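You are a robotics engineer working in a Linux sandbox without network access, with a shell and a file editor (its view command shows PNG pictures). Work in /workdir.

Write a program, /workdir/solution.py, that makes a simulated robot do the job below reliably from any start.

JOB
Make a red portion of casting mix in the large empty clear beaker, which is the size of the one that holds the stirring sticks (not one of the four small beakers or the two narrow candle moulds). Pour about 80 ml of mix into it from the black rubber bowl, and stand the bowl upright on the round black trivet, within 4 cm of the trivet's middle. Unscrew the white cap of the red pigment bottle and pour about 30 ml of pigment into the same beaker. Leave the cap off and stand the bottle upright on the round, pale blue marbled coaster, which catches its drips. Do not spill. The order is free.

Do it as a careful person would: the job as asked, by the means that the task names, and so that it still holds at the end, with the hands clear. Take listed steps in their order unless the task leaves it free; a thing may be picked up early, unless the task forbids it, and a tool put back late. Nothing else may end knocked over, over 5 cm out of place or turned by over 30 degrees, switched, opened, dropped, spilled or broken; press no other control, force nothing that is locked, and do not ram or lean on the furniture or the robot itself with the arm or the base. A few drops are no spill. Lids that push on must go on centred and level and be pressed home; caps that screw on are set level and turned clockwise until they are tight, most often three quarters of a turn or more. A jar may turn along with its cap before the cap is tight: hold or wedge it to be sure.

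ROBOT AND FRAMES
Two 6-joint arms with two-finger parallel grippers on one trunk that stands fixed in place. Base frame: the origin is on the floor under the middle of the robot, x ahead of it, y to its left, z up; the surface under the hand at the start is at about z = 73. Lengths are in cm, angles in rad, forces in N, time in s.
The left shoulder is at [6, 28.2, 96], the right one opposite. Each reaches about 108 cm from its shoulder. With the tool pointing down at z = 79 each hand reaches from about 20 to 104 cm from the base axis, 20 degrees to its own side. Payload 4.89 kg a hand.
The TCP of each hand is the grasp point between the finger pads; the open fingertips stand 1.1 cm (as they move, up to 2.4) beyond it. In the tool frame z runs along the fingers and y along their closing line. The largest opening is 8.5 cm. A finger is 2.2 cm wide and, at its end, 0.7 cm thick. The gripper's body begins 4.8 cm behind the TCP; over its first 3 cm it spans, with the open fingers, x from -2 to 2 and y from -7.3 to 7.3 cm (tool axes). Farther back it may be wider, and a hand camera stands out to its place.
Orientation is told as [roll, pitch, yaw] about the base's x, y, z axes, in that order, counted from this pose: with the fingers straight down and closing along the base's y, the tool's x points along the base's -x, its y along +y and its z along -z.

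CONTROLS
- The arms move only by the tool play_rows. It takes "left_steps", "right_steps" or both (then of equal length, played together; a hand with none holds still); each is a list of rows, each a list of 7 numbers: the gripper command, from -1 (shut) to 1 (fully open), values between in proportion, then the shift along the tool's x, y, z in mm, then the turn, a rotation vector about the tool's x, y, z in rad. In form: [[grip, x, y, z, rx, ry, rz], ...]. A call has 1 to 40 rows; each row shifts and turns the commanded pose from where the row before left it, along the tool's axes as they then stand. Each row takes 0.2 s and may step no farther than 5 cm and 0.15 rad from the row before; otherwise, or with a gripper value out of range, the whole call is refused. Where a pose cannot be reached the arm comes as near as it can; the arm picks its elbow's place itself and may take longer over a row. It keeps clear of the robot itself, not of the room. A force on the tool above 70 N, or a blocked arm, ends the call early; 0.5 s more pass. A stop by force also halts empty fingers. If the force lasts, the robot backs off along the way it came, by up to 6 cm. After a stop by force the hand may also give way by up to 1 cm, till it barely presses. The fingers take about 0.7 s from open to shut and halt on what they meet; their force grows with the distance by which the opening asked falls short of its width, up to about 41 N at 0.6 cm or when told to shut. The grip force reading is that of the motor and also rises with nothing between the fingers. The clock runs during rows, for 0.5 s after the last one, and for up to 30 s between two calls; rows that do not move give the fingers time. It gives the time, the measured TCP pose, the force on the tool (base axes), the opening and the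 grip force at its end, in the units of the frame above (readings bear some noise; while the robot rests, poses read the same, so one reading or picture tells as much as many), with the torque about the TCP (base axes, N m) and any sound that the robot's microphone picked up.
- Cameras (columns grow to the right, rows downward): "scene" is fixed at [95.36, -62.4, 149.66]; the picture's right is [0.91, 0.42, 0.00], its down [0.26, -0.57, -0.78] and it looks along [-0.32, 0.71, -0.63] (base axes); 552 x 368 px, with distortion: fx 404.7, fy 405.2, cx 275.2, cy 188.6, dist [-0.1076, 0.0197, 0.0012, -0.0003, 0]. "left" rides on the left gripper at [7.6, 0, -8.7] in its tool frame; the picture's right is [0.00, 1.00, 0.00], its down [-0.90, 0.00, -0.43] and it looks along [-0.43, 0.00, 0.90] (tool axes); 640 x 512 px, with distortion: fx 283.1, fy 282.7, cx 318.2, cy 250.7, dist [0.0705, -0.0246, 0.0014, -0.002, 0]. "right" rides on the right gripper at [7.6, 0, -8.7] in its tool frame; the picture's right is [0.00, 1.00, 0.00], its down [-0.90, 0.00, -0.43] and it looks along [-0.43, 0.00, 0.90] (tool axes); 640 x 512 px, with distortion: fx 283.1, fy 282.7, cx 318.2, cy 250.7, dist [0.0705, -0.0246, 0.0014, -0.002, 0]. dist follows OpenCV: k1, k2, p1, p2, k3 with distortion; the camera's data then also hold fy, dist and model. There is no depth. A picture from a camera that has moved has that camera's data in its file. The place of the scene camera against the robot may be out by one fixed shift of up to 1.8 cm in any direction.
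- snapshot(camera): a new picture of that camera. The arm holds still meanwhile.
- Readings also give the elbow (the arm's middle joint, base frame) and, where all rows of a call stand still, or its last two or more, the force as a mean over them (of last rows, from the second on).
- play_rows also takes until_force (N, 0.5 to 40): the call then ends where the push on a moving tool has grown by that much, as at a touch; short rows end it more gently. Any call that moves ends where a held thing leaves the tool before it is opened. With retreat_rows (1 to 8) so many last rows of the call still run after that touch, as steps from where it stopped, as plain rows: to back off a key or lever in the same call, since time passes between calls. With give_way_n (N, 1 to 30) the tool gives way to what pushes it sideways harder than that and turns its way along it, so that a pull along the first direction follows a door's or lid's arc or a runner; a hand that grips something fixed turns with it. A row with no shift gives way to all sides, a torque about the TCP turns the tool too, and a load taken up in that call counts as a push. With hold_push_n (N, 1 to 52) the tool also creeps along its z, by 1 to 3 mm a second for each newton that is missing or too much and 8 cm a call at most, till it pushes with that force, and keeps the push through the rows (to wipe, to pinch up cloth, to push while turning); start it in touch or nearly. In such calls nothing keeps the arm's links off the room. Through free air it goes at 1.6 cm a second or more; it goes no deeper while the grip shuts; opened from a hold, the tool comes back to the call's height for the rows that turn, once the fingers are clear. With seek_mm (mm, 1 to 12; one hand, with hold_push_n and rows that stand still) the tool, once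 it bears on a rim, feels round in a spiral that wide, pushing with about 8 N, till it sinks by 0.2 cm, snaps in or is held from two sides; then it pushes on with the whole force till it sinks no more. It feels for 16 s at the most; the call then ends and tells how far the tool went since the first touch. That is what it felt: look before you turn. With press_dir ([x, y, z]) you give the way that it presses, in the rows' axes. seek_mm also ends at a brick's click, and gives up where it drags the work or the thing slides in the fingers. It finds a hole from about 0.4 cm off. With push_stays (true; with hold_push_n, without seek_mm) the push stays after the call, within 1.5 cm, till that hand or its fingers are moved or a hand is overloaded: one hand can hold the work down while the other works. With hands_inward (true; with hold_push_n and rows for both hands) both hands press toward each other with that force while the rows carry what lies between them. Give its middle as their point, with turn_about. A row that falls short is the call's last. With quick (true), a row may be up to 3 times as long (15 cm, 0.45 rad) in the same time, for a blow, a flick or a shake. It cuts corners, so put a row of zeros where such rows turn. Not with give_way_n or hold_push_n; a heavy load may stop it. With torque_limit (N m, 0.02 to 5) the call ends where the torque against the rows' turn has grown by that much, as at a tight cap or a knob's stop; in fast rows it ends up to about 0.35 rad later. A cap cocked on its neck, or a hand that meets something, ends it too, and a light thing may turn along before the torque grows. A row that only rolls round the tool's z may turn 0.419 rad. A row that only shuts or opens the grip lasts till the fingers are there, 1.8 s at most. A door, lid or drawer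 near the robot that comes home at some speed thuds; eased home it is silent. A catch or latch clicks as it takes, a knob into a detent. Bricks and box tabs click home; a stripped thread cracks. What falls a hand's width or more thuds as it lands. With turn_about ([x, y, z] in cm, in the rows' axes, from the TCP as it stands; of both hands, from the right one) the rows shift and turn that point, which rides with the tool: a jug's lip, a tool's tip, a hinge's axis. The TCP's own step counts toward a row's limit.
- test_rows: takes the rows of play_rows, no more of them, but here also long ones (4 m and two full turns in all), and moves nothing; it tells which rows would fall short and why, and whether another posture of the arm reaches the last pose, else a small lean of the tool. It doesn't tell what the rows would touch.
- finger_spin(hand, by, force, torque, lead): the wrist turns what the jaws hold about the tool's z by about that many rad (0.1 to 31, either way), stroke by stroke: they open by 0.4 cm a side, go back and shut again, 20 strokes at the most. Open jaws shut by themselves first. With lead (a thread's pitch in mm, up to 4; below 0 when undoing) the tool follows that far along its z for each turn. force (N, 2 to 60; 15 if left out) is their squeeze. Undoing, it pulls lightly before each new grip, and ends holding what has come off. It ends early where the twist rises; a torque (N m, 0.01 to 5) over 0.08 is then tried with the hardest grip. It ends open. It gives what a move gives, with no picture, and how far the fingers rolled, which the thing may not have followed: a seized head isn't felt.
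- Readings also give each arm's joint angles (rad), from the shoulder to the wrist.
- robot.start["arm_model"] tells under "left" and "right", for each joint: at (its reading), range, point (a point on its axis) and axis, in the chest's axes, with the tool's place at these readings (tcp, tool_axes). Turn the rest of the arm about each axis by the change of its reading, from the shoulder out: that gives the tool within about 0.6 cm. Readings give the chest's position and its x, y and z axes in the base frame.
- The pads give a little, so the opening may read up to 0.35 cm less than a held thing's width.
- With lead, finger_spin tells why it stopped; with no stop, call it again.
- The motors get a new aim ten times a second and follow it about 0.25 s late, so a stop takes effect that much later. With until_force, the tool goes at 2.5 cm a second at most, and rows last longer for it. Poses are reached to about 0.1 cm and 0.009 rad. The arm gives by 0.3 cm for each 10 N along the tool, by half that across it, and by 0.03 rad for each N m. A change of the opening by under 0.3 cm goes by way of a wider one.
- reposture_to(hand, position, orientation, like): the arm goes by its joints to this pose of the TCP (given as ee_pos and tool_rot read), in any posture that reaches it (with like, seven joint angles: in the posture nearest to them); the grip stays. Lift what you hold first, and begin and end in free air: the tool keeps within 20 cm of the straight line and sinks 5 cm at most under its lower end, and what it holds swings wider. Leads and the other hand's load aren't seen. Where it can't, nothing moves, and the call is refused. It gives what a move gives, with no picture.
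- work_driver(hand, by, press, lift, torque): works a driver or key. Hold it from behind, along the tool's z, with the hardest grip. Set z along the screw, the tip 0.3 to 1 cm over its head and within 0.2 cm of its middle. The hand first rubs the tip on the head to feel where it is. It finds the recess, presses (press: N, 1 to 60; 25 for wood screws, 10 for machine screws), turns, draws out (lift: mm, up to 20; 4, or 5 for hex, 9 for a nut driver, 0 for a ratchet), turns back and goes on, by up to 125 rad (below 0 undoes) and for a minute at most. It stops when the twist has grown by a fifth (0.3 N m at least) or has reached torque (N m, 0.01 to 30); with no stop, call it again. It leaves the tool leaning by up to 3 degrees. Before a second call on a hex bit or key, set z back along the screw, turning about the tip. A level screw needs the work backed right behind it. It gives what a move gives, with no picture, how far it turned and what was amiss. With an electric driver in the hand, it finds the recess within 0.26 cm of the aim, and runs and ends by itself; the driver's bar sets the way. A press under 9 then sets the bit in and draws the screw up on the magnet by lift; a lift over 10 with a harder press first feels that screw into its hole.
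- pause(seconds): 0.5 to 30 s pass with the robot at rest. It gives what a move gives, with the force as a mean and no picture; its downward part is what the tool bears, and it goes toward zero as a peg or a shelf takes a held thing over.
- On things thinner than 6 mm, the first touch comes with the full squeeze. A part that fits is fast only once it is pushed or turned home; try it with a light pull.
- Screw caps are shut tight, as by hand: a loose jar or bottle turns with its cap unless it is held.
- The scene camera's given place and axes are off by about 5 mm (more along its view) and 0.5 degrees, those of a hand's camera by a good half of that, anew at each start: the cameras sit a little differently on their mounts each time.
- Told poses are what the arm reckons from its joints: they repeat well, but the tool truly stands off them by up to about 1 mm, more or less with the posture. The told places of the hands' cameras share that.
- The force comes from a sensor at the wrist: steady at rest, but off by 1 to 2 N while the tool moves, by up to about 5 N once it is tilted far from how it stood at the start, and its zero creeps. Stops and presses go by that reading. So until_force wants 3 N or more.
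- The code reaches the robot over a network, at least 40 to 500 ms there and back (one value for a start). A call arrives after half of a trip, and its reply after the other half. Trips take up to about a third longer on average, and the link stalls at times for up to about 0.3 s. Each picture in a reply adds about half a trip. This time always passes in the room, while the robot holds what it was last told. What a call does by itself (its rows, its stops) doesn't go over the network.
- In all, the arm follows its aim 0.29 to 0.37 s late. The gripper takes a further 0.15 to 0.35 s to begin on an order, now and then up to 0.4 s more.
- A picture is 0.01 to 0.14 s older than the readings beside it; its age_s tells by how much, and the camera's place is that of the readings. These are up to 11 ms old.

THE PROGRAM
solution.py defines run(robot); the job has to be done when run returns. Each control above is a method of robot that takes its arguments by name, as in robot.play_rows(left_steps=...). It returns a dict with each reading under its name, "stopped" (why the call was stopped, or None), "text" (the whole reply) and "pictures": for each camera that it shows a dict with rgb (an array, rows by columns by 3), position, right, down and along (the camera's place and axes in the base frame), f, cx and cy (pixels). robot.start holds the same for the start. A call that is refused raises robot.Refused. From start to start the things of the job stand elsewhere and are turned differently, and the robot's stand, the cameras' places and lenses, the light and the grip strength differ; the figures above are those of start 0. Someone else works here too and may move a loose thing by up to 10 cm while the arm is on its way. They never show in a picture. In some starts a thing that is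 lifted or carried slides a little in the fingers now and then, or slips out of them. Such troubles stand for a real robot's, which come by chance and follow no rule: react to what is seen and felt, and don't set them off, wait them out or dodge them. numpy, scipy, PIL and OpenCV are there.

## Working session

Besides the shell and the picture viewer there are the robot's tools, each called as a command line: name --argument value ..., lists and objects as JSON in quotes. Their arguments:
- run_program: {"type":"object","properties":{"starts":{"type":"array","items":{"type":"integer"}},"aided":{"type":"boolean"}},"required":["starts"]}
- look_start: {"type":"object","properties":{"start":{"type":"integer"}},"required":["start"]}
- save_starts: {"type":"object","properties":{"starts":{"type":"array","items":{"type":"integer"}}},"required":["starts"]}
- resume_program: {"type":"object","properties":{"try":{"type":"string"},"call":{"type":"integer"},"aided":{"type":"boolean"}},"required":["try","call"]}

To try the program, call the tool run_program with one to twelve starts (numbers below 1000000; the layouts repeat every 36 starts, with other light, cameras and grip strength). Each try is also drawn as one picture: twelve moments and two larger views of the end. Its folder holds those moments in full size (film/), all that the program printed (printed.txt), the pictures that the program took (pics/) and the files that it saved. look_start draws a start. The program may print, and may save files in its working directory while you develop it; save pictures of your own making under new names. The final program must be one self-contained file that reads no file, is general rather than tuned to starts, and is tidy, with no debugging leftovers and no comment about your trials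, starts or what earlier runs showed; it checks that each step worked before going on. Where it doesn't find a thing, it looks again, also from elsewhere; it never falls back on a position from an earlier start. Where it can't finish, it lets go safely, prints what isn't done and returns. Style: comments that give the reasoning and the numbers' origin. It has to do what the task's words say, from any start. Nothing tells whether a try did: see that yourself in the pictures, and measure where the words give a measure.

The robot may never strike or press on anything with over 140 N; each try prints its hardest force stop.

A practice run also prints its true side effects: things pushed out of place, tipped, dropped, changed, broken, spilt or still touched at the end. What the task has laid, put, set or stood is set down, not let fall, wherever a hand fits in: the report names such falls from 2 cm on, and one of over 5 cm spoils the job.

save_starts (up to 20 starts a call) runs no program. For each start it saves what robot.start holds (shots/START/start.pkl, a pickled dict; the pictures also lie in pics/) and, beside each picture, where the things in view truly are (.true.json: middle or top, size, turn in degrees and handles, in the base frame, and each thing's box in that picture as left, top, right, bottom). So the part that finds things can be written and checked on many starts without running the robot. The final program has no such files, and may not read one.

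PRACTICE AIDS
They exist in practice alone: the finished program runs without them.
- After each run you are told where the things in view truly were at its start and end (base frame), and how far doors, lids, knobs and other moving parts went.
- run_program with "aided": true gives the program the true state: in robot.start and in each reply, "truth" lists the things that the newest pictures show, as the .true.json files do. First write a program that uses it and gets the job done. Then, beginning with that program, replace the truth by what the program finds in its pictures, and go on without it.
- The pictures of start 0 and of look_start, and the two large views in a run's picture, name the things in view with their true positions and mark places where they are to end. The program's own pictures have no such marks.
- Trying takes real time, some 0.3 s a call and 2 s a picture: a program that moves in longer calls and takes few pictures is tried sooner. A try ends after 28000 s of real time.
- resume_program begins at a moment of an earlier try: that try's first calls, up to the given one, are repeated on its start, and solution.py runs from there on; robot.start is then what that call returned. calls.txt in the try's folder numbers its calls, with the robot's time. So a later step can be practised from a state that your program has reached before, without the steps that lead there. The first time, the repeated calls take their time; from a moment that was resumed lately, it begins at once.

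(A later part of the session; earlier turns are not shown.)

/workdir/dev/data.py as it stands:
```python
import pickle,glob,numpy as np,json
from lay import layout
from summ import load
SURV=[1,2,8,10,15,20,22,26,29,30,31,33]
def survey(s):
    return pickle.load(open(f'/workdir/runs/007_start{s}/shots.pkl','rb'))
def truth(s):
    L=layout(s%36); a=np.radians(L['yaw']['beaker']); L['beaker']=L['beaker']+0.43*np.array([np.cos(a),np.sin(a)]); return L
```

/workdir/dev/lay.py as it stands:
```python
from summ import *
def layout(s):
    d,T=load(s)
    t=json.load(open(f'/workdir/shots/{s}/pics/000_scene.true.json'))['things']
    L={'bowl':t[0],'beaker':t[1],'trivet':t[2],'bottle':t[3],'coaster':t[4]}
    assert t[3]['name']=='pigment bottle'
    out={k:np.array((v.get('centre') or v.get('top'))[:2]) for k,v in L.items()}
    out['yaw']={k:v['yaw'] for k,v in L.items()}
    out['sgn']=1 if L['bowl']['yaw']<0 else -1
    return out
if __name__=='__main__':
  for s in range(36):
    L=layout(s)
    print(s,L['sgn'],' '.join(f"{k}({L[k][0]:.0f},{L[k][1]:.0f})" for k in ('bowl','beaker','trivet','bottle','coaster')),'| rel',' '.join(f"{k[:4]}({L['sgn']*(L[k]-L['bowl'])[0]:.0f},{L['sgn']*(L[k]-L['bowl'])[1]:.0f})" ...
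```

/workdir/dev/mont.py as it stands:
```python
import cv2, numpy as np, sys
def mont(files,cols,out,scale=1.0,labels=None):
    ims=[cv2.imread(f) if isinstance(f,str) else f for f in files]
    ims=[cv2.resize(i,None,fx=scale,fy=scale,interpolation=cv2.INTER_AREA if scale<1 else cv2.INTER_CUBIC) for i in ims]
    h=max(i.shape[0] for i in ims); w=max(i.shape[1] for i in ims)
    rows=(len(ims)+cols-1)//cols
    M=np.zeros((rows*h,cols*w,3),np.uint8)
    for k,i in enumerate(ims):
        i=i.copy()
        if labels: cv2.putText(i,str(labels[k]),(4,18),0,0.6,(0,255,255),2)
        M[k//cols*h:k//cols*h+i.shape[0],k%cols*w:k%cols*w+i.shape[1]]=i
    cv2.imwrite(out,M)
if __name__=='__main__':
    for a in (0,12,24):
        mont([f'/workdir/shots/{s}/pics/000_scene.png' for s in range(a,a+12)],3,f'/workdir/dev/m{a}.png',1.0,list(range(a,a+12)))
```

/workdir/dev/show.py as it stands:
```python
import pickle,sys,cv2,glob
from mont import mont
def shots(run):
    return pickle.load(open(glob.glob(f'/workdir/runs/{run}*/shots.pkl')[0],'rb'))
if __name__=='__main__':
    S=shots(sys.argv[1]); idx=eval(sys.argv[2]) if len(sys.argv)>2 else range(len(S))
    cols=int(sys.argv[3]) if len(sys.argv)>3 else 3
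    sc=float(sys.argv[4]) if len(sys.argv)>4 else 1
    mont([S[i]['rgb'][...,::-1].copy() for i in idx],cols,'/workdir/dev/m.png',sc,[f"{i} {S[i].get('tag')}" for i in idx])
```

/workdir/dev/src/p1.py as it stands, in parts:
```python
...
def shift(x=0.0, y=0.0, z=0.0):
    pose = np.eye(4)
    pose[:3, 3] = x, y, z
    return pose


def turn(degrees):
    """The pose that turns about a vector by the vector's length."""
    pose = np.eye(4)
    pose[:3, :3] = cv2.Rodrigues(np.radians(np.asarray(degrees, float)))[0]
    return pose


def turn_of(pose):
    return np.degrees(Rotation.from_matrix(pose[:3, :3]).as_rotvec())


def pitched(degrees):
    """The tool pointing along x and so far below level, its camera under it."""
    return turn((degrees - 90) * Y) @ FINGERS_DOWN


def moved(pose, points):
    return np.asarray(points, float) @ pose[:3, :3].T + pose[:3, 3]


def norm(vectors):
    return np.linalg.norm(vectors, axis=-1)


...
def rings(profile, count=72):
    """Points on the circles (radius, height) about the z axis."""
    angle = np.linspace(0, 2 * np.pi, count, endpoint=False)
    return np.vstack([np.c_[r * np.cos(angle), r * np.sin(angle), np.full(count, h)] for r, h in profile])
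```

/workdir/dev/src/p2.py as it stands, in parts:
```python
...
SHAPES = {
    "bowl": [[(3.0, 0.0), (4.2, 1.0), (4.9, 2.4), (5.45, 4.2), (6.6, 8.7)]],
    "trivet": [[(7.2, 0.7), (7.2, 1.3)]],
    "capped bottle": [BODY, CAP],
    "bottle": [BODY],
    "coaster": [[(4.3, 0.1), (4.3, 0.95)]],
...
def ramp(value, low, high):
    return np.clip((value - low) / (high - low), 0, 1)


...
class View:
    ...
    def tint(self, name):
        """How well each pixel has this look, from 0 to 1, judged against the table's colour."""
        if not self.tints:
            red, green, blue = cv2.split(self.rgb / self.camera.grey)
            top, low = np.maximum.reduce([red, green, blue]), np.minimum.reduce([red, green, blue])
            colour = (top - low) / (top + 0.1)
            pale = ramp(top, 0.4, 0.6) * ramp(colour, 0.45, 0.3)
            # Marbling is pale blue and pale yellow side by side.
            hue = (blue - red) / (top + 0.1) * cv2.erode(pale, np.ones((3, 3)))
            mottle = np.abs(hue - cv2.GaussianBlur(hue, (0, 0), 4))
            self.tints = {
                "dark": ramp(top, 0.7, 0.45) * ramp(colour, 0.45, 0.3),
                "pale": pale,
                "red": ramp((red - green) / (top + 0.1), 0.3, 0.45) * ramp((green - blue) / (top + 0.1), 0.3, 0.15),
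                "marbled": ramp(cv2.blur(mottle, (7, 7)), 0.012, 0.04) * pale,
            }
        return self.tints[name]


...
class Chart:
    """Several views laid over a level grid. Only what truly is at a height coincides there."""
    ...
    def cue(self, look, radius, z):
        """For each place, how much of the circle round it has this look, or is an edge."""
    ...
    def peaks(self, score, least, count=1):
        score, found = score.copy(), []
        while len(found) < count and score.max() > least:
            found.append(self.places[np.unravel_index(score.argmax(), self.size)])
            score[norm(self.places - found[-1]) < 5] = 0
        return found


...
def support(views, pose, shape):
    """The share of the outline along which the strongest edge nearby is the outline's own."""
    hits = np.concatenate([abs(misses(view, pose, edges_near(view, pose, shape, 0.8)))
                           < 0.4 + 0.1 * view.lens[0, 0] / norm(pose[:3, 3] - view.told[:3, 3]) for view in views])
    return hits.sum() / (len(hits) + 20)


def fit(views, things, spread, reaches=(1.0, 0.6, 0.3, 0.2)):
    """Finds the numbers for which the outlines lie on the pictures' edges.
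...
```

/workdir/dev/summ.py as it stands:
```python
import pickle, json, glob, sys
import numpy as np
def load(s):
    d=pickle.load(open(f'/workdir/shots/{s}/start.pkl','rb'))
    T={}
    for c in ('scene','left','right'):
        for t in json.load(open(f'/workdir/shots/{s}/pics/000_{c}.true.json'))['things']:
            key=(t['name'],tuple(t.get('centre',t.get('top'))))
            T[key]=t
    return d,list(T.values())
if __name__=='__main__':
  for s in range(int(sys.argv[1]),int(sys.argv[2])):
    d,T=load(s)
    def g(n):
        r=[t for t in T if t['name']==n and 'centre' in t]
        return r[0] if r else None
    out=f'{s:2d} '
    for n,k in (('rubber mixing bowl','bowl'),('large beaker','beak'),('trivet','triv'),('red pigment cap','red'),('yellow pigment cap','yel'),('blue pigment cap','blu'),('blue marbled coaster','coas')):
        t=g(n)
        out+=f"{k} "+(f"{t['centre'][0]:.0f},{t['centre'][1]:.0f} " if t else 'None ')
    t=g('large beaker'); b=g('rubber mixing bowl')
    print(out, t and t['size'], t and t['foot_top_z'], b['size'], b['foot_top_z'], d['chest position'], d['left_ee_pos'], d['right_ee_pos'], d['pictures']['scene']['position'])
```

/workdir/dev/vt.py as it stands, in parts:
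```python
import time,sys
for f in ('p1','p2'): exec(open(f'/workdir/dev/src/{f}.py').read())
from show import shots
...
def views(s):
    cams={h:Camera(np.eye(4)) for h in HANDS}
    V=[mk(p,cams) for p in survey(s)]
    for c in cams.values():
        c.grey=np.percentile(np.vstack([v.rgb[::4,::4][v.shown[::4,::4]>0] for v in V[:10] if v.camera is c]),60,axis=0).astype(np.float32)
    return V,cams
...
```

View /workdir/dev/m.png

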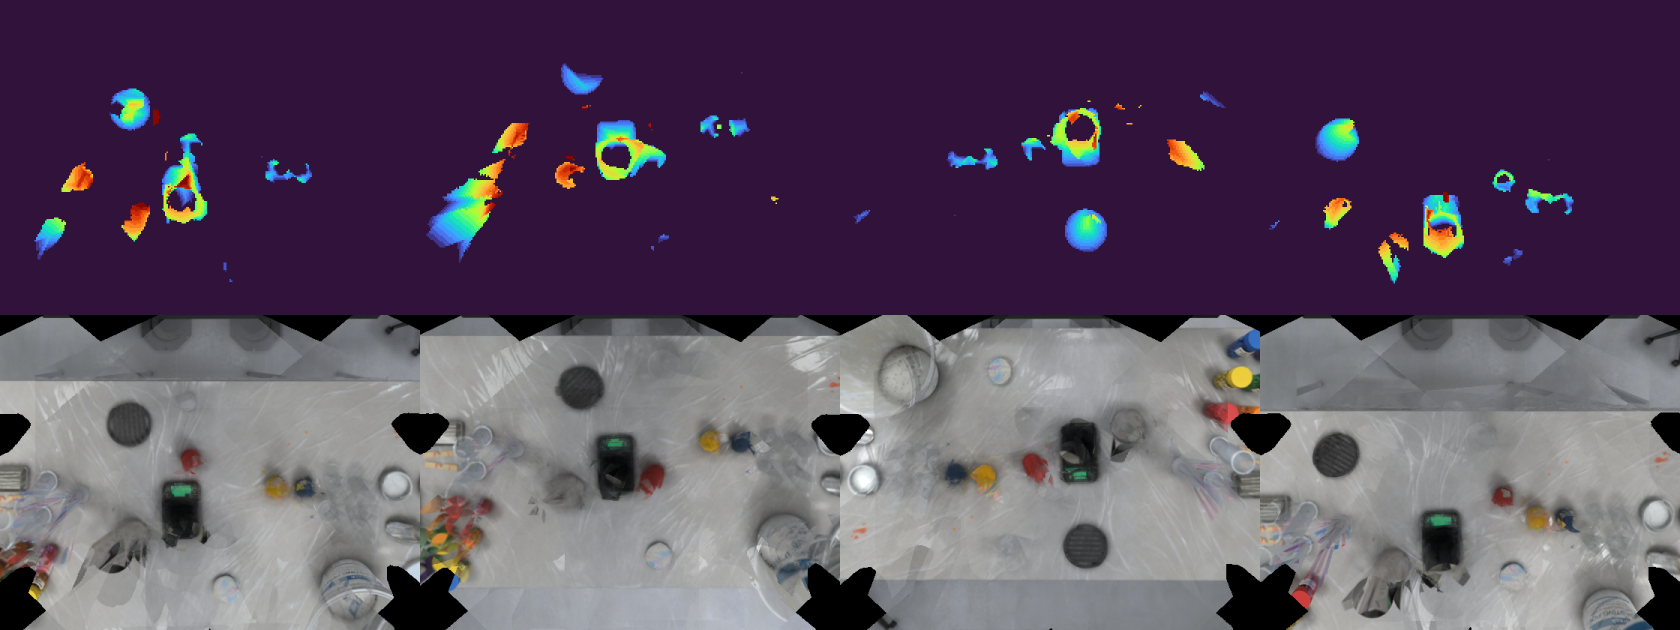

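```bash
cd /workdir/dev; cat > src/p3.py <<'E'


# ------------------------------------------------------------ the arm's body

# Lengths as robot.start["arm_model"] gives them, for the right arm; the left one is its mirror image.
SHOULDER = np.array([6.0, -42.0, 96.0])
UPPER_ARM, FOREARM, WRIST_ASIDE, WRIST_LINK, WRIST_TO_TCP = 42.5, 39.2, 13.4, 10.0, 24.2
# The joints' ranges, cut to where the arm keeps off the trunk and the wrist off its singular pose.
JOINTS_LOW = np.array([-2.0, -0.9, 0.0, -1.0, 0.3, -3.0])
JOINTS_HIGH = np.array([2.0, 1.9, 2.75, 4.6, 2.85, 3.0])
BLOCKED = -10.0    # the room of a pose that cannot be reached
AMPLE = 4.0        # more room than this is no better


def solve_arm(hand, pose):
    """The joint angles for a tool pose, and balls (x, y, z, radius) that wrap the arm; None out of reach."""
    mirror = np.array([1, SIDE[hand], 1])
    tool_x, tool_z, tcp = pose[:3, [0, 2, 3]].T * mirror
    wrist = tcp - WRIST_TO_TCP * tool_z - SHOULDER
    if norm(wrist[:2]) < WRIST_ASIDE + 5:
        return None
    swing = np.arctan2(wrist[1], wrist[0]) - np.arcsin(WRIST_ASIDE / norm(wrist[:2]))
    out, aside = np.array([[np.cos(swing), np.sin(swing), 0], [-np.sin(swing), np.cos(swing), 0]])
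    slant = np.arctan2(-tool_z[2], tool_z @ out)
    link = np.sin(slant) * out + np.cos(slant) * Z
    hinge = wrist - WRIST_LINK * link - WRIST_ASIDE * aside
    if norm(hinge) > UPPER_ARM + FOREARM - 0.3:
        return None
    bend = np.arccos(max(-1, (hinge @ hinge - UPPER_ARM ** 2 - FOREARM ** 2) / (2 * UPPER_ARM * FOREARM)))
    lean = np.arctan2(hinge @ out, hinge[2]) - np.arctan2(FOREARM * np.sin(bend), UPPER_ARM + FOREARM * np.cos(bend))
    joints = np.array([swing, lean, bend, lean + bend + np.pi / 2 - slant, np.arccos(tool_z @ aside),
                       np.arctan2(np.linalg.det([tool_x, link, tool_z]), -link @ tool_x)])
    if (joints < JOINTS_LOW).any() or (joints > JOINTS_HIGH).any():
        return None
    elbow, step = UPPER_ARM * (np.sin(lean) * out + np.cos(lean) * Z), WRIST_ASIDE * aside
    # The links of a UR5e; each wrist housing runs on some 2 cm past its joint.
    links = [(0 * step, step, 6.5, 3), (step, elbow + step, 6, 7), (elbow, hinge, 4.8, 8),
             (hinge, hinge + step, 4.3, 3), (hinge + step - 2 * link, wrist, 4.3, 3),
             (wrist - 2 * tool_z, wrist + 4 * tool_z, 4.3, 2)]
    return joints, np.array([[*(SHOULDER + a + (b - a) * k / (n - 1)) * mirror, radius]
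                             for a, b, radius, n in links for k in range(n)])


def hand_balls(pose, width):
    """Balls that wrap the gripper, its camera and the box on its back, as the other hand's camera shows them."""
    y = width / 2
    finger = [(y + 0.4, 0.6, 1.2), (y + 0.5, -1.2, 1.2), (y + 1.3, -3.2, 1.9), (y / 2 + 3.3, -6.3, 2.0), (2.5, -7, 2.3)]
    balls = np.array([(0, side * y, z, radius) for y, z, radius in finger for side in (1, -1)]
                     + [(0, 0, -10.5, 3.9), (0, 0, -14, 3.9), (0, 0, -18, 4.7),
                        (8.3, 0, -10.1, 2.0), (5.5, 0, -11, 1.7), (-3.8, 0, -10.4, 2.5)])
    return np.c_[moved(pose, balls[:, :3]), balls[:, 3]]


def gap(balls, others):
    return (cdist(balls[:, :3], others[:, :3]) - balls[:, 3:] - others[:, 3]).min()


def gap_to_posts(balls, posts):
    """The least distance from balls to upright cylinders (x, y, radius, top)."""
    posts = np.array(list(posts)).reshape(-1, 4)
    beside, over = cdist(balls[:, :2], posts[:, :2]) - posts[:, 2], balls[:, 2:3] - posts[:, 3]
    distance = np.hypot(np.maximum(beside, 0), np.maximum(over, 0)) + np.minimum(np.maximum(beside, over), 0)
    return (distance - balls[:, 3:]).min(initial=99)


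# ------------------------------------------------------------- the vessels

@dataclass
class Vessel:
    """How a vessel is held and poured. Its frame has z up its axis from the foot; it pours toward x."""
    name: str
    rest: str           # what it is stood on in the end
    portion: float      # ml to pour
    grasps: list        # tool poses in its frame, the best liked first
    opening: float      # of the jaws on the way in
    thickness: tuple    # the range of the opening's reading when it is held
    balls: list         # (x, y, z, radius) that wrap it
    lip: tuple
    fall: float         # the lip's height over the beaker's rim that leaves its wall 1 cm clear of the rim
    onset: float        # the tilt in degrees at which it begins to run
    ml_per_degree: float


# The bowl is wider than the jaws, so its rim is pinched, the fingers along its wall, which leans out by
# 14.5 degrees. Leaning the hand along the rim lets it reach a far beaker.
BOWL = Vessel("bowl", "trivet", 80,
              [shift(-6.25, 0, 7.75 + abs(lean) / 100) @ turn(-14.5 * Y) @ turn(side * Z) @ pitched(90 - lean)
               for lean in (0, 20, -20, 35, -35) for side in (90, -90)],
              3.5, (0.2, 1.3), [(0, 0, 4.5, 5.3)] + [(*point, 2.4) for point in rings([(4.6, 7.4)], 10)],
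              (6.45, 0, 8.75), 3.2, 44.0, 10.0)
# The bottle is gripped round its body, from above at a slant. The fingers stop short of its axis, since they
# come forward as they shut. Gripping it askew to the pour lets it reach a far beaker.
BOTTLE = Vessel("bottle", "coaster", 30,
                [turn(skew * Z) @ shift(-0.4, 0, height) @ pitched(pitch)
                 for skew in (0, 30, -30, 50, -50) for pitch, height in ((55, 6.2), (45, 5.6), (35, 5.0))],
                WIDEST, (6.2, 7.2), [(0, 0, 2.4, 3.9), (0, 0, 5, 3.7), (0, 0, 8.6, 2.4)],
                (1.7, 0, 10.0), 4.0, 74.0, 4.3)
# While the cap is turned the holding hand lies flat enough to leave the other hand room over it.
STEADYING = shift(-0.5, 0, 4.8) @ pitched(35)
CAP_GRASP = shift(z=11.0) @ pitched(90)    # the fingertips then end at the cap's lower edge
CAP_OPENING, CAP_THICKNESS = 5.6, (3.8, 4.5)
STROKE = 30     # degrees to either side; farther, and the fingers would meet the holding hand
WAY_IN = shift(-2, 0, 8)    # from here a hand comes in: over a vessel's top, and along the bowl's wall
# The watching hand's camera is 22 cm from the beaker and 12 cm up, and looks 20 degrees down.
WATCHING = shift(-10.5, 0, 11.2) @ pitched(45)


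def tilted(vessel, degrees):
    """The vessel's pose in the beaker's frame. As it tips, its lip closes in on a point just short of the axis."""
    away = max(0.0, 1 - degrees / (vessel.onset - 6))
    return (shift(-1.0 - 4 * away, 0, 9.8 + vessel.fall + 7 * away)
            @ turn(degrees * Y) @ shift(*-np.array(vessel.lip)))


def headings(pose, step=15):
    return [shift(*pose[:3, 3]) @ turn(degrees * Z) for degrees in range(0, 360, step)]


# ---------------------------------------------------------------- planning

class Planner:
    """Chooses the poses and ways that leave the arms the most room."""

    def __init__(self):
        self.places = {}     # the job's things: name -> pose of its foot
        self.clutter = []    # all else that stands about, as cylinders

    def post(self, name):
        radius, height = np.vstack(SHAPES[name]).max(0)
        return (*self.places[name][:2, 3], radius, self.places[name][2, 3] + height)

    def room(self, hand, poses, width, close=(), load=None):
        """The least room (cm) along these poses, and the balls swept. Things in close are neared on purpose."""
        swept, last = [], None
        for pose in poses:
            arm = solve_arm(hand, pose)
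            if arm is None or (last is not None and abs(arm[0] - last).max() > 2):
                return BLOCKED, None
            last, gripper = arm[0], hand_balls(pose, width)
            if gap(gripper, arm[1][:18]) < 2:
                return BLOCKED, None
            swept += [arm[1], gripper]
        body = swept = np.vstack(swept)
        if load is not None:
            swept = np.vstack([body] + [np.c_[moved(pose, load[:, :3]), load[:, 3]] for pose in poses])
        posts = self.clutter + [self.post(name) for name in self.places if name not in close]
        # The trunk's beam runs under both shoulders.
        beam = [(6, y, 12, 81) for y in range(-50, 51, 10)]
        wrists = body[body[:, 3] > 4]
        return min(gap_to_posts(swept, posts + beam), (wrists[:, 2] - wrists[:, 3]).min() - TABLE), swept

    @staticmethod
    def worth(room, hand, pose):
        """Room counts until it is ample; beyond that, an arm near the middle of its ranges is preferred."""
        if room == BLOCKED:
            return room
        joints = solve_arm(hand, pose)[0]
        return min(room, AMPLE) + 0.02 * min(room, 10) - 0.05 * abs(joints[5]) - 0.2 * max(0, 0.8 - joints[2])

    def stand(self, hand, vessel, grasp, place, close=()):
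        """The best heading for taking the vessel up at a place, or putting it down there: (worth, pose)."""
        def rate(pose):
            room, _ = self.room(hand, [pose @ WAY_IN @ grasp, pose @ grasp], vessel.opening, (vessel.name, *close))
            return self.worth(room, hand, pose @ grasp), pose
        return best(map(rate, headings(place, 10)))

    def pair(self, hand, first, second):
        """The best two of (pose, tool pose, room, swept), for this hand and the other: (worth, pose, pose)."""
        def shortlist(hand, options):
            rated = [(self.worth(room, hand, tool), pose, swept) for pose, tool, room, swept in options]
            return [option for option in rated if option[0] > -1]
        top = (BLOCKED, None, None)
        for (a, pose_a, swept_a), (b, pose_b, swept_b) in itertools.product(shortlist(hand, first),
                                                                             shortlist(OTHER[hand], second)):
            worth = 0.9 * min(a, b) + 0.1 * max(a, b)
            if worth > top[0]:
                top = best([top, (min(worth, gap(swept_a, swept_b) - 1), pose_a, pose_b)])
        return top

    def pouring(self, hand, vessel, grasp):
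        """The beaker's frames for the hand that pours and the hand that watches: (worth, pose, pose)."""
        steepest = vessel.onset + vessel.portion / vessel.ml_per_degree + 5
        pours, watches = [], []
        for frame in headings(self.places["beaker"]):
            tools = [frame @ tilted(vessel, degrees) @ grasp for degrees in np.linspace(0, steepest, 4)]
            pours.append((frame, tools[-1], *self.room(hand, tools, vessel.thickness[1], ("beaker", vessel.name),
                                                       load_balls(vessel.balls, grasp))))
            tools = [shift(z=10) @ frame @ WATCHING, frame @ WATCHING]
            watches.append((frame, tools[-1], *self.room(OTHER[hand], tools, WIDEST, (vessel.name,))))
        return self.pair(hand, pours, watches)

    def uncapping(self, hand, place):
        """The bottle's frames for the hand that holds it and the hand that turns the cap: (worth, pose, pose)."""
        options = []
        for frame in headings(place, 10):
            tools = [frame @ WAY_IN @ STEADYING, frame @ STEADYING]
            room, _ = self.room(hand, tools, WIDEST, ("capped bottle",))
            if room < -1:
                continue
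            holder = np.vstack([solve_arm(hand, tools[-1])[1], hand_balls(tools[-1], WIDEST)])
            for turned in (frame @ turn(180 * Z), frame):
                strokes = [turned @ turn(degrees * Z) @ CAP_GRASP for degrees in (-STROKE, STROKE)]
                free, swept = self.room(OTHER[hand], strokes + [shift(z=8) @ strokes[-1]], CAP_OPENING,
                                        ("capped bottle",))
                if free > -1:
                    # The two grippers work closer than their balls allow, so only the arm is checked.
                    apart = gap(holder, swept[swept[:, 3] > 4]) - 1
                    options.append((min(self.worth(min(room, apart), hand, tools[-1]),
                                        self.worth(free, OTHER[hand], strokes[0])), frame, turned))
        return best(options + [(BLOCKED, None, None)])

    def free_spots(self, leave_out):
        """Bare places between the job's things, hence surely on the table; the barest first."""
        corners = np.array([pose[:2, 3] for pose in self.places.values()], np.float32)
        hull = cv2.convexHull(corners)
        posts = np.array(self.clutter + [self.post(name) for name in self.places if name != leave_out])
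        spots = np.array([spot for spot in itertools.product(range(30, 95, 3), range(-45, 46, 3))
                          if cv2.pointPolygonTest(hull, spot, True) > 0]).reshape(-1, 2)
        bare = (cdist(spots, posts[:, :2]) - posts[:, 2]).min(1)
        return [shift(*spots[k], TABLE) for k in np.argsort(-bare) if bare[k] > 5]

    def raised(self, hand, pose, load, floor):
        """The pose lifted until hand and load are over floor, and drawn in where that is out of reach."""
        balls = hand_balls(pose, WIDEST)
        if load is not None:
            balls = np.vstack([balls, np.c_[moved(pose, load[:, :3]), load[:, 3]]])
        pose = shift(z=max(0, floor - (balls[:, 2] - balls[:, 3]).min())) @ pose
        inward = SHOULDER[:2] * [1, -SIDE[hand]] - pose[:2, 3]
        for _ in range(8):
            if solve_arm(hand, pose) is None:
                pose = shift(*inward / norm(inward)) @ pose
        return pose

    def route(self, hand, start, goal, width, load, close, other):
        """A way up, across and down, as (room, legs); other are the balls of the other arm."""
        top = (BLOCKED, None)
        for floor, detour, extra in itertools.product((TABLE + 17, TABLE + 25, TABLE + 35),
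                                                      ((0, 0), (-12, 0), (15, 0), (0, 15), (0, -15)), (0, 1)):
            high, over = self.raised(hand, start, load, floor), self.raised(hand, goal, load, floor)
            legs = [leg(start, high), leg(high, over, detour, extra), leg(over, goal)]
            poses = [way(part) for way, count in zip(legs, (3, 16, 3)) for part in np.linspace(0, 1, count)]
            room, swept = self.room(hand, poses[1:-1], width, close, load)
            if room > top[0]:
                top = best([top, (min(room, gap(swept, other) - 1), legs)])
            if top[0] > 2:
                break
        return top


def best(options):
    return max(options, key=lambda option: option[0])


def load_balls(balls, grasp):
    balls = np.array(balls, float)
    return np.c_[moved(inv(grasp), balls[:, :3]), balls[:, 3]]


def leg(start, goal, detour=(0, 0), long_way=False):
    """The pose along a move, as a function of 0..1. The turn about the vertical is kept apart from the
    rest, so that what is upright at both ends stays so, and so that it can go the other way round."""
    quaternion = Rotation.from_matrix(goal[:3, :3] @ start[:3, :3].T).as_quat()
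    swing = (np.degrees(2 * np.arctan2(quaternion[2], quaternion[3])) + 180) % 360 - 180
    rest = turn_of(inv(start) @ turn(-swing * Z) @ goal)
    swing -= long_way * np.copysign(360, swing)

    def at(part):
        pose = turn(part * swing * Z) @ start @ turn(part * rest)
        pose[:3, 3] = start[:3, 3] + part * (goal[:3, 3] - start[:3, 3]) + 4 * part * (1 - part) * np.r_[detour, 0]
        return pose
    return at
E
sed -i 's/mirror = np.array(\[1, SIDE\[hand\], 1\])/mirror = np.array([1, -SIDE[hand], 1])/' src/p3.py
cat > pt.py <<'E'
import time,sys
for f in ('p1','p2','p3'): exec(open(f'/workdir/dev/src/{f}.py').read())
from data import truth
CL=[(0,0,8.5,3),(-9,0,7,3),(6,-16.2,6.5,14),(-10.2,31.1,3.4,10.3),(-9.7,41.1,3.4,10.3),(-12.2,50.4,3,7.4),(-2.3,49.4,3,7.4),(-11.1,58.4,3,7.4),(-1.7,57.9,3,7.4),(-7.7,-33.9,5.5,14.5),(-.7,-46.4,3,10),(-11,-45,3,10),(11.3,-43.4,3.5,11),(23,56.5,13,20)]
def world(s,rng=None):
    T=truth(s); P=Planner()
    P.clutter=[(*(T['bowl']+T['sgn']*np.array(c[:2])),c[2],TABLE+c[3]) for c in CL]
    for n in ('bowl','beaker','trivet','capped bottle','coaster'): P.places[n]=shift(*T[n.split()[-1]],TABLE+2.9*(n=='bowl'))
    return P
if __name__=='__main__':
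    print(solve_arm('right',shift(76.5,6,77.8)@turn(20*Z)@pitched(35))[0].round(3), solve_arm('left',shift(36,20,105)@turn(-25*Z)@pitched(90))[0].round(3))
    def choose(P,v):
        out=[]
        for k,g in enumerate(v.grasps):
            for h in HANDS:
                a=P.stand(h,v,g,P.places[v.name])[0]; b=P.stand(h,v,g,shift(z=1.2)@P.places[v.rest],(v.rest,))[0] if a>0 else -9
                c=P.pouring(h,v,g)[0] if b>0 else -9
                out.append((min(a,b,c),h[0],k,round(a,1),round(b,1),round(c,1)))
            if best(out)[0]>2.5: break
        return ' '.join(map(str,best(out)[1:]))
    for s in range(36):
        P=world(s); t=time.time(); txt=f'{s} bowl '+choose(P,BOWL)
        for k in range(2):
            txt+=' || cap '+str([round(float(P.uncapping(h,P.places['capped bottle'])[0]),1) for h in HANDS])
            P.places['bottle']=P.places.pop('capped bottle'); txt+=' bottle '+choose(P,BOTTLE); P.places['capped bottle']=P.places.pop('bottle')
            P.places['bowl']=shift(z=1.4)@P.places['trivet']
        print(txt,round(time.time()-t,1))
E
python3 pt.py
```

```text
[0.468 1.077 1.478 3.511 1.668 0.068] [ 0.264 -0.332  2.082  1.75   1.571 -0.172]
0 bowl r 0 4.1 4.2 4.1 || cap [3.1, 2.7] bottle l 1 3.6 4.1 2.6 || cap [3.1, 2.7] bottle l 1 3.6 4.1 2.6 1.5
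1 bowl r 0 4.1 4.2 4.1 || cap [4.0, 4.1] bottle l 1 4.1 4.0 2.6 || cap [4.0, 4.1] bottle l 1 4.1 4.0 2.6 1.3
2 bowl l 0 4.1 4.1 4.0 || cap [0.4, 0.8] bottle r 1 2.6 3.3 2.6 || cap [0.3, 0.2] bottle l 3 2.8 4.2 3.8 2.9
3 bowl l 0 4.1 4.2 4.1 || cap [1.9, 4.0] bottle l 1 4.0 4.1 2.6 || cap [1.9, 4.0] bottle l 1 4.0 4.1 2.6 2.1
4 bowl l 0 4.1 4.2 4.1 || cap [3.7, 3.7] bottle l 1 4.1 4.1 2.6 || cap [3.7, 3.7] bottle l 1 4.1 4.1 2.6 1.2
5 bowl l 0 4.1 4.2 4.1 || cap [-10.0, 0.9] bottle l 1 3.4 4.0 2.6 || cap [-10.0, 0.9] bottle l 1 3.4 4.0 2.6 1.2
6 bowl r 0 4.1 4.2 4.1 || cap [4.1, 4.1] bottle l 1 4.1 4.1 2.6 || cap [4.1, 3.5] bottle l 1 4.1 4.1 2.6 1.9
7 bowl l 0 4.1 4.1 4.1 || cap [1.0, 3.0] bottle l 1 3.6 3.9 2.6 || cap [1.0, 0.6] bottle l 1 2.6 4.1 2.6 2.0
8 bowl r 0 4.1 4.2 4.0 || cap [2.5, 2.3] bottle l 4 2.4 4.0 4.0 || cap [2.5, 2.3] bottle l 4 2.4 4.0 4.0 5.6
9 bowl r 0 4.1 4.2 4.1 || cap [3.0, 2.9] bottle l 1 3.3 4.0 2.6 || cap [3.0, 2.9] bottle l 1 3.3 4.0 2.6 1.1
10 bowl l 0 4.1 4.2 4.1 || cap [3.5, 4.1] bottle l 0 4.0 -0.1 -9 || cap [3.5, 4.1] bottle l 1 4.0 3.3 2.6 2.4
11 bowl r 0 4.1 4.1 4.1 || cap [-10.0, 2.4] bottle l 1 3.9 4.0 2.6 || cap [-10.0, 2.4] bottle l 1 4.0 4.0 2.6 2.4
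12 bowl r 0 4.1 4.2 4.1 || cap [1.9, 1.7] bottle l 3 2.5 3.9 4.1 || cap [1.9, 1.7] bottle r 3 3.9 3.3 4.1 3.4
13 bowl r 1 4.1 4.2 3.2 || cap [-10.0, 0.5] bottle l 3 2.2 4.1 3.9 || cap [-10.0, 0.5] bottle l 9 2.4 4.1 4.0 4.7
14 bowl l 0 4.1 4.2 4.1 || cap [4.0, 3.8] bottle l 1 4.1 4.1 2.6 || cap [4.0, 3.8] bottle l 1 4.1 4.1 2.6 1.7
15 bowl r 3 4.1 4.1 4.1 || cap [3.1, 3.2] bottle r 7 3.5 4.0 3.0 || cap [3.1, 3.2] bottle r 8 3.3 4.0 3.0 4.6
16 bowl r 0 4.1 4.2 4.1 || cap [4.1, 4.0] bottle r 0 4.1 0.3 1.9 || cap [4.1, 4.0] bottle r 1 4.0 2.7 2.6 2.3
17 bowl r 1 4.1 4.1 4.1 || cap [3.9, 3.4] bottle r 2 3.6 4.0 4.0 || cap [3.9, 3.4] bottle r 2 3.6 4.0 4.0 1.7
18 bowl l 0 4.0 4.2 4.1 || cap [-10.0, 0.2] bottle l 1 3.3 3.4 2.6 || cap [-10.0, 0.2] bottle l 1 3.3 3.4 2.6 0.8
19 bowl l 0 4.1 4.2 4.1 || cap [-10.0, 3.1] bottle l 1 3.2 3.7 2.6 || cap [-10.0, 1.5] bottle l 1 3.2 3.7 2.6 0.9
20 bowl l 6 4.0 4.1 4.1 || cap [2.6, 3.1] bottle r 7 3.7 4.0 3.0 || cap [2.6, 3.1] bottle r 8 3.2 4.0 3.0 5.4
21 bowl l 0 4.1 4.2 4.1 || cap [-10.0, -0.2] bottle l 1 3.6 4.1 2.6 || cap [-10.0, -0.2] bottle l 1 3.6 4.1 2.6 1.5
22 bowl r 0 4.1 4.1 4.1 || cap [2.9, 1.3] bottle l 1 3.1 4.0 2.6 || cap [2.9, 1.3] bottle l 1 3.1 4.0 2.6 1.3
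23 bowl r 0 4.1 4.2 4.1 || cap [3.4, 2.5] bottle l 1 4.0 4.1 2.6 || cap [3.4, 0.3] bottle l 1 4.0 4.1 2.6 1.7
24 bowl l 0 4.1 4.1 4.1 || cap [4.1, 4.0] bottle l 1 4.1 4.0 2.6 || cap [4.1, 4.0] bottle r 1 4.1 4.0 2.6 2.1
25 bowl r 0 4.1 4.1 4.1 || cap [-10.0, 2.9] bottle r 0 4.0 -0.6 -9 || cap [-10.0, 2.9] bottle r 1 4.1 3.0 2.6 1.7
26 bowl r 0 4.1 4.2 4.1 || cap [-10.0, 0.4] bottle r 1 2.6 4.1 2.6 || cap [-10.0, 2.6] bottle r 1 3.4 4.1 2.6 1.6
27 bowl l 0 4.1 4.2 4.1 || cap [2.7, 1.2] bottle l 1 4.0 4.1 2.6 || cap [2.7, 1.5] bottle l 1 4.0 4.1 2.6 1.6
28 bowl l 0 4.1 4.2 4.1 || cap [4.1, 4.1] bottle l 1 4.1 4.0 2.6 || cap [4.1, 4.1] bottle l 1 4.1 4.0 2.6 1.4
29 bowl l 2 4.0 4.1 4.1 || cap [1.4, -10.0] bottle r 13 3.9 4.0 3.8 || cap [1.4, -10.0] bottle r 14 2.8 4.0 1.9 5.0
30 bowl r 0 4.1 4.2 4.1 || cap [4.0, 4.1] bottle l 12 4.1 1.3 3.1 || cap [4.0, 4.1] bottle l 12 4.1 1.3 2.6 4.1
31 bowl l 0 4.1 4.2 4.1 || cap [3.4, 1.1] bottle l 1 4.0 4.2 2.6 || cap [3.8, 1.1] bottle l 1 4.0 4.2 2.6 1.5
32 bowl l 0 4.1 4.2 4.1 || cap [2.6, 1.1] bottle l 1 3.9 4.1 2.6 || cap [2.6, 1.1] bottle r 1 3.5 4.0 2.6 1.7
33 bowl l 0 4.1 4.2 4.1 || cap [2.7, 2.4] bottle l 1 3.4 4.1 2.6 || cap [2.7, 2.4] bottle l 1 3.4 4.1 2.6 1.4
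34 bowl r 0 4.1 4.2 4.1 || cap [4.1, 4.1] bottle l 1 4.1 4.1 2.6 || cap [4.1, 4.1] bottle l 1 4.1 4.1 2.6 1.2
35 bowl l 0 4.1 4.2 4.1 || cap [2.0, 4.1] bottle l 1 4.0 4.1 2.6 || cap [2.0, 4.1] bottle r 1 4.1 4.0 2.6 1.7
```

```bash
cd /workdir/dev; cat > src/p2b.py <<'E'


# What tells each thing from the rest: circles (look, radius, height) whose shares are multiplied.
CUES = {
    "bowl": [("edge", 6.6, 8.7), ("dark", 6.1, 8.7), ("pale", 2, 4.5), ("dark", 3, 0)],
    "trivet": [("edge", 7.2, 1.1), ("dark", 6.4, 1.3), ("dark", 3, 1.3), ("pale", 9, 0.5)],
    "capped bottle": [("edge", 2.1, 10.2), ("red", 2.8, 6.3), ("pale", 1.2, 10.2)],
    "bottle": [("edge", 3.3, 6.2), ("red", 2.8, 6.3), ("red", 1.0, 9.5)],
    "coaster": [("edge", 4.3, 0.8), ("marbled", 3.2, 1), ("marbled", 1.5, 1), ("pale", 6, 0.5)],
    "beaker": [("edge", 3.72, 9.7), ("edge", 3.05, 0.1), ("pale", 3, 8), ("pale", 3, 8)],
}
# What else stands on the bench: its cues, about half of the score that they reach, how many to look for,
# and the radius and height to keep off.
CLUTTER = {
    "scale": ([("dark", 4.5, 2.7), ("green", 1, 2.6)], 0.15, 1, 7.0, 3.0),
    "jug": ([("edge", 4.6, 13.9), ("edge", 4.6, 13.9), ("edge", 5.7, 0.1), ("dark", 3.5, 13.5)], 0.005, 1, 6.5, 14.0),
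    "pail": ([("edge", 10.1, 0.1), ("edge", 11.4, 16.5), ("edge", 10.8, 10)], 0.004, 1, 13.0, 20.0),
    "sticks": ([("marbled", 2, 5), ("marbled", 2.5, 9), ("marbled", 3.2, 12.5)], 0.1, 1, 6.0, 14.5),
    "bottles": ([("edge", 2.1, 10.2), ("strong", 2.8, 6.3), ("pale", 1.2, 10.2)], 0.14, 3, 3.5, 10.3),
    "small beakers": ([("edge", 2.8, 7.2), ("edge", 2.3, 0.1), ("pale", 2, 5)], 0.05, 4, 3.2, 7.5),
    "moulds": ([("edge", 2.7, 10), ("edge", 2.8, 0.1), ("pale", 2, 5)], 0.07, 2, 3.4, 10.3),
}


def candidates(chart, name, foot, count):
    score = np.prod([np.maximum(chart.cue(look, r, foot + h), 0) for look, r, h in CUES[name]], axis=0)
    return [(value, shift(*place, foot)) for value, place in chart.peaks(score, 0.015, count)]


def settle(views, name, pose):
    """Moves an upright thing onto its outline in the views: (support, pose)."""
    pose = fit(views, lambda by: [(shift(*by) @ pose, SHAPES[name])], [0.7, 0.7], (0.7, 0.4, 0.25))[0]
    return support(views, pose, SHAPES[name]), pose


def feet(name):
    """The heights at which a thing may stand: the bowl on the scale or the trivet, the bottle on the coaster."""
    return TABLE + np.array({"bowl": (2.9, 1.4, 0), "bottle": (0, 1.0)}.get(name, (0,)))


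def search(chart, name):
    """The likeliest place of a thing anywhere on the chart, or None."""
    guesses = sorted((guess for foot in feet(name) for guess in candidates(chart, name, foot, 5)),
                     key=lambda guess: -guess[0])
    rated = [(score, *settle(chart.views, name, pose)) for score, pose in guesses[:5] if score > guesses[0][0] / 3]
    # Over many views a true outline has a support of 0.45 to 0.85, a chance one of about 0.25.
    return best([(score * share ** 3, pose) for score, share, pose in rated if share > 0.35] + [(0, None)])[1]


def track(views, name, last):
    """The place of a thing that stood at last and may have been moved by 10 cm since: (support, pose)."""
    half = 12 + np.vstack(SHAPES[name])[:, 0].max()
    chart = Chart(views, last[:2, 3] - half, last[:2, 3] + half)
    guesses = [last] + [pose for foot in feet(name) for _, pose in candidates(chart, name, foot, 3)]
    return best(settle(views, name, pose) for pose in guesses)


def find_clutter(chart):
    posts = []
    for cues, least, count, radius, height in CLUTTER.values():
        score = np.prod([np.maximum(chart.cue(look, r, TABLE + h), 0) for look, r, h in cues], axis=0)
        posts += [(*place, radius, TABLE + height) for _, place in chart.peaks(score, least, count)]
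    return posts
E
python3 - <<'E'
s=open('src/p2.py').read()
s=s.replace('''            found.append(self.places[np.unravel_index(score.argmax(), self.size)])
            score[norm(self.places - found[-1]) < 5] = 0''','''            found.append((score.max(), self.places[np.unravel_index(score.argmax(), self.size)]))
            score[norm(self.places - found[-1][1]) < 5] = 0''')
s=s.replace('''                "pale": pale,
''','''                "pale": pale,
                "strong": 1 - pale,
                "green": ramp((green - red) / (top + 0.1), 0.15, 0.3),
''')
open('src/p2.py','w').write(s)
s=open('vt.py').read().replace("('p1','p2')","('p1','p2','p2b','p3')"); open('vt.py','w').write(s)
E
cat > t15.py <<'E'
from vt import *
import pickle; cal=pickle.load(open('cal.pkl','rb'))
txt={k:[] for k in CLUTTER}
for s in SURV:
    V,cams=views(s); T=truth(s); t=time.time()
    for h in cams: cams[h].mount=cal[s][0][h]
    ch=Chart(V[:10],(12,-75),(125,75))
    for n,(cues,least,count,radius,height) in CLUTTER.items():
        score = np.prod([np.maximum(ch.cue(look, r, TABLE + h), 0) for look, r, h in cues], axis=0)
        txt[n].append(f'{s}:'+' '.join('%.1f(%d,%d)'%(v/least,*(T['sgn']*(p-T['bowl'])).round()) for v,p in ch.peaks(score,0,count+1)))
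    t1=time.time()-t
    print(s,round(t1,1),[(round(float(a),2),round(float(norm(P[:2,3]-T['beaker'])),1)) for v in V[10:] for a,P in [track([v],'beaker',shift(*T['beaker']+[6,-5],TABLE))]],
      [round(float(settle([v],'beaker',shift(*T['beaker']+d,TABLE))[0]),2) for v in V[10:] for d in ([2,0],[0,3],[6,-5],[-4,4])])
for n in txt: print(n,('\n' if CLUTTER[n][2]>2 else ' | ').join(txt[n]))
E
python3 t15.py
```

```text
1 7.4 [(0.52, 0.3), (0.65, 0.1)] [0.36, 0.22, 0.22, 0.25, 0.35, 0.18, 0.24, 0.22]
2 7.5 [(0.59, 0.1), (0.66, 0.3)] [0.19, 0.18, 0.13, 0.15, 0.16, 0.23, 0.19, 0.34]
8 7.7 [(0.63, 0.2), (0.68, 0.2)] [0.14, 0.18, 0.23, 0.14, 0.21, 0.18, 0.25, 0.27]
10 8.6 [(0.59, 0.1), (0.61, 0.1)] [0.22, 0.31, 0.39, 0.26, 0.31, 0.22, 0.28, 0.26]
15 6.3 [(0.62, 0.3), (0.7, 0.3)] [0.27, 0.23, 0.16, 0.24, 0.22, 0.2, 0.44, 0.17]
20 7.0 [(0.66, 0.2), (0.7, 0.3)] [0.2, 0.12, 0.13, 0.32, 0.24, 0.11, 0.25, 0.19]
22 7.5 [(0.73, 0.0), (0.69, 0.0)] [0.25, 0.19, 0.2, 0.27, 0.25, 0.27, 0.15, 0.16]
26 6.5 [(0.62, 0.3), (0.55, 0.2)] [0.39, 0.25, 0.26, 0.19, 0.22, 0.2, 0.27, 0.23]
29 6.6 [(0.69, 0.1), (0.7, 0.2)] [0.2, 0.13, 0.21, 0.18, 0.21, 0.21, 0.14, 0.17]
30 6.5 [(0.52, 0.2), (0.65, 0.1)] [0.19, 0.28, 0.16, 0.11, 0.18, 0.1, 0.17, 0.2]
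31 6.1 [(0.53, 0.2), (0.63, 0.1)] [0.35, 0.3, 0.24, 0.21, 0.25, 0.19, 0.2, 0.23]
33 6.3 [(0.68, 0.2), (0.63, 0.2)] [0.13, 0.18, 0.14, 0.2, 0.15, 0.27, 0.27, 0.16]
scale 1:4.5(-10,0) 0.3(15,-16) | 2:4.3(-10,-1) 1.6(23,-62) | 8:5.0(-10,-1) 0.5(37,-57) | 10:5.1(-10,0) 0.2(21,55) | 15:2.4(-10,0) 1.6(33,-57) | 20:2.3(-10,-1) 1.6(33,-57) | 22:4.2(-10,0) 0.2(19,-55) | 26:5.0(-10,0) 0.1(20,55) | 29:2.1(-9,-2) 1.4(20,-60) | 30:4.1(-10,0) 0.4(16,-16) | 31:4.4(-10,0) 1.5(24,-63) | 33:4.1(-9,0) 0.8(25,-60)
jug 1:10.1(6,-16) 1.5(0,-1) | 2:13.8(6,-16) 2.1(-2,0) | 8:10.0(6,-16) 2.1(0,-1) | 10:12.7(6,-16) 1.9(1,0) | 15:8.2(6,-16) 0.8(-1,0) | 20:8.7(6,-16) 0.9(0,-1) | 22:10.4(6,-16) 2.0(-1,-2) | 26:13.5(6,-16) 1.7(1,0) | 29:9.1(6,-16) 0.8(0,0) | 30:7.3(6,-16) 2.3(-1,0) | 31:13.3(6,-16) 1.7(-2,0) | 33:18.4(6,-16) 3.6(-36,-34)
pail 1:1.5(23,56) 0.7(19,54) | 2:4.0(23,56) 1.0(18,55) | 8:1.2(23,56) 0.8(-26,-23) | 10:1.3(25,57) 0.7(-4,0) | 15:5.0(23,57) 0.7(26,52) | 20:5.1(23,58) 0.8(-4,0) | 22:2.9(25,56) 0.9(20,55) | 26:2.1(25,57) 0.6(-3,0) | 29:1.4(23,58) 0.7(-4,-2) | 30:1.4(-3,1) 1.0(-1,-29) | 31:3.9(23,56) 0.8(18,55) | 33:1.1(17,52) 0.9(21,55)
sticks 1:2.8(-7,-35) 1.2(-4,-39) | 2:2.9(-7,-35) 2.3(-8,-52) | 8:3.7(-7,-35) 1.1(-13,-53) | 10:2.6(-7,-35) 1.6(-12,-50) | 15:2.5(-8,-34) 2.0(-11,-38) | 20:2.8(-8,-34) 2.1(-11,-38) | 22:2.5(-6,-36) 1.4(-11,-51) | 26:3.0(-7,-35) 1.5(-11,-50) | 29:3.0(-8,-35) 2.5(1,-52) | 30:2.9(-7,-35) 0.9(-15,-53) | 31:2.7(-7,-35) 2.1(-8,-52) | 33:2.3(-7,-34) 2.3(-10,-52)
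bottles 1:3.5(-17,21) 3.4(-10,31) 2.0(-10,41) 1.0(-3,0)
2:3.1(-10,31) 3.0(-18,-3) 2.3(-10,41) 1.2(-3,1)
8:3.2(-20,22) 2.7(-10,31) 2.3(-10,41) 0.6(7,-6)
10:3.3(-10,19) 3.1(-10,31) 2.3(-10,41) 0.7(-2,-2)
15:3.4(-10,31) 3.2(-6,16) 2.5(-10,41) 0.7(1,-3)
20:3.3(-9,14) 3.3(-10,31) 2.3(-10,41) 0.7(17,-58)
22:3.2(-19,3) 2.6(-10,31) 2.3(-10,41) 0.8(-3,-2)
26:3.2(-10,31) 3.1(2,27) 2.3(-10,41) 0.5(-2,-2)
29:3.1(-19,28) 3.1(-10,31) 2.6(-10,41) 0.6(9,-46)
30:3.5(-15,18) 2.8(-10,31) 2.3(-10,41) 0.9(-3,2)
31:3.2(1,13) 3.1(-10,31) 2.3(-10,41) 1.3(-3,1)
33:3.2(-9,13) 3.0(-10,31) 2.1(-9,41) 1.3(-3,-1)
small beakers 1:2.3(-12,50) 2.3(-11,58) 1.6(-2,58) 1.0(-2,49) 0.8(-11,73)
2:3.4(-2,49) 2.2(-2,58) 2.2(-12,50) 1.3(-11,58) 0.7(11,-44)
8:3.2(-2,49) 3.1(-12,50) 2.7(-11,58) 1.8(-2,57) 0.8(-10,40)
10:3.0(-2,49) 2.6(-12,50) 2.1(-11,58) 1.4(-2,57) 0.6(11,-43)
15:2.3(-2,49) 2.2(-12,50) 1.1(-3,-49) 1.0(-2,58) 0.9(-2,-1)
20:2.5(-2,49) 2.5(-12,50) 1.3(-2,58) 1.0(-11,58) 0.9(-13,71)
22:2.4(-2,49) 2.2(-12,50) 2.2(-11,58) 2.1(-2,57) 0.9(11,-43)
26:3.1(-2,49) 2.9(-12,50) 2.3(-11,58) 1.4(-2,58) 0.5(11,-44)
29:1.8(-2,49) 1.6(-12,50) 0.7(-2,58) 0.6(-19,26) 0.6(-7,64)
30:3.8(-12,50) 2.6(-11,58) 2.4(-2,49) 1.6(-2,58) 0.5(-10,70)
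31:2.9(-2,49) 1.9(-2,58) 1.8(-12,50) 1.3(-11,58) 0.6(11,-43)
33:1.2(-12,50) 1.1(-2,49) 1.0(-1,58) 0.8(20,51) 0.7(-11,-45)
moulds 1:2.6(-12,-44) 1.0(-1,-46) 0.7(-36,15) | 2:2.6(0,-47) 2.5(-12,-45) 0.7(10,-43) | 8:3.0(-12,-45) 1.7(-1,-46) 0.9(-10,41) | 10:2.4(-12,-45) 1.9(0,-47) 0.9(-23,28) | 15:1.6(-1,-47) 1.0(-12,-44) 0.5(-12,70) | 20:1.6(-1,-47) 1.0(-12,-44) 0.6(-4,73) | 22:1.8(0,-47) 1.5(-12,-45) 0.6(11,-43) | 26:2.8(-12,-45) 2.0(0,-47) 0.7(11,-43) | 29:2.5(0,-46) 2.4(-12,-44) 0.6(-4,62) | 30:3.3(-12,-45) 0.9(-11,58) 0.8(-1,-46) | 31:2.2(-12,-45) 2.2(0,-47) 0.8(11,-43) | 33:3.2(0,-47) 3.0(-12,-45) 0.7(-9,14)
```

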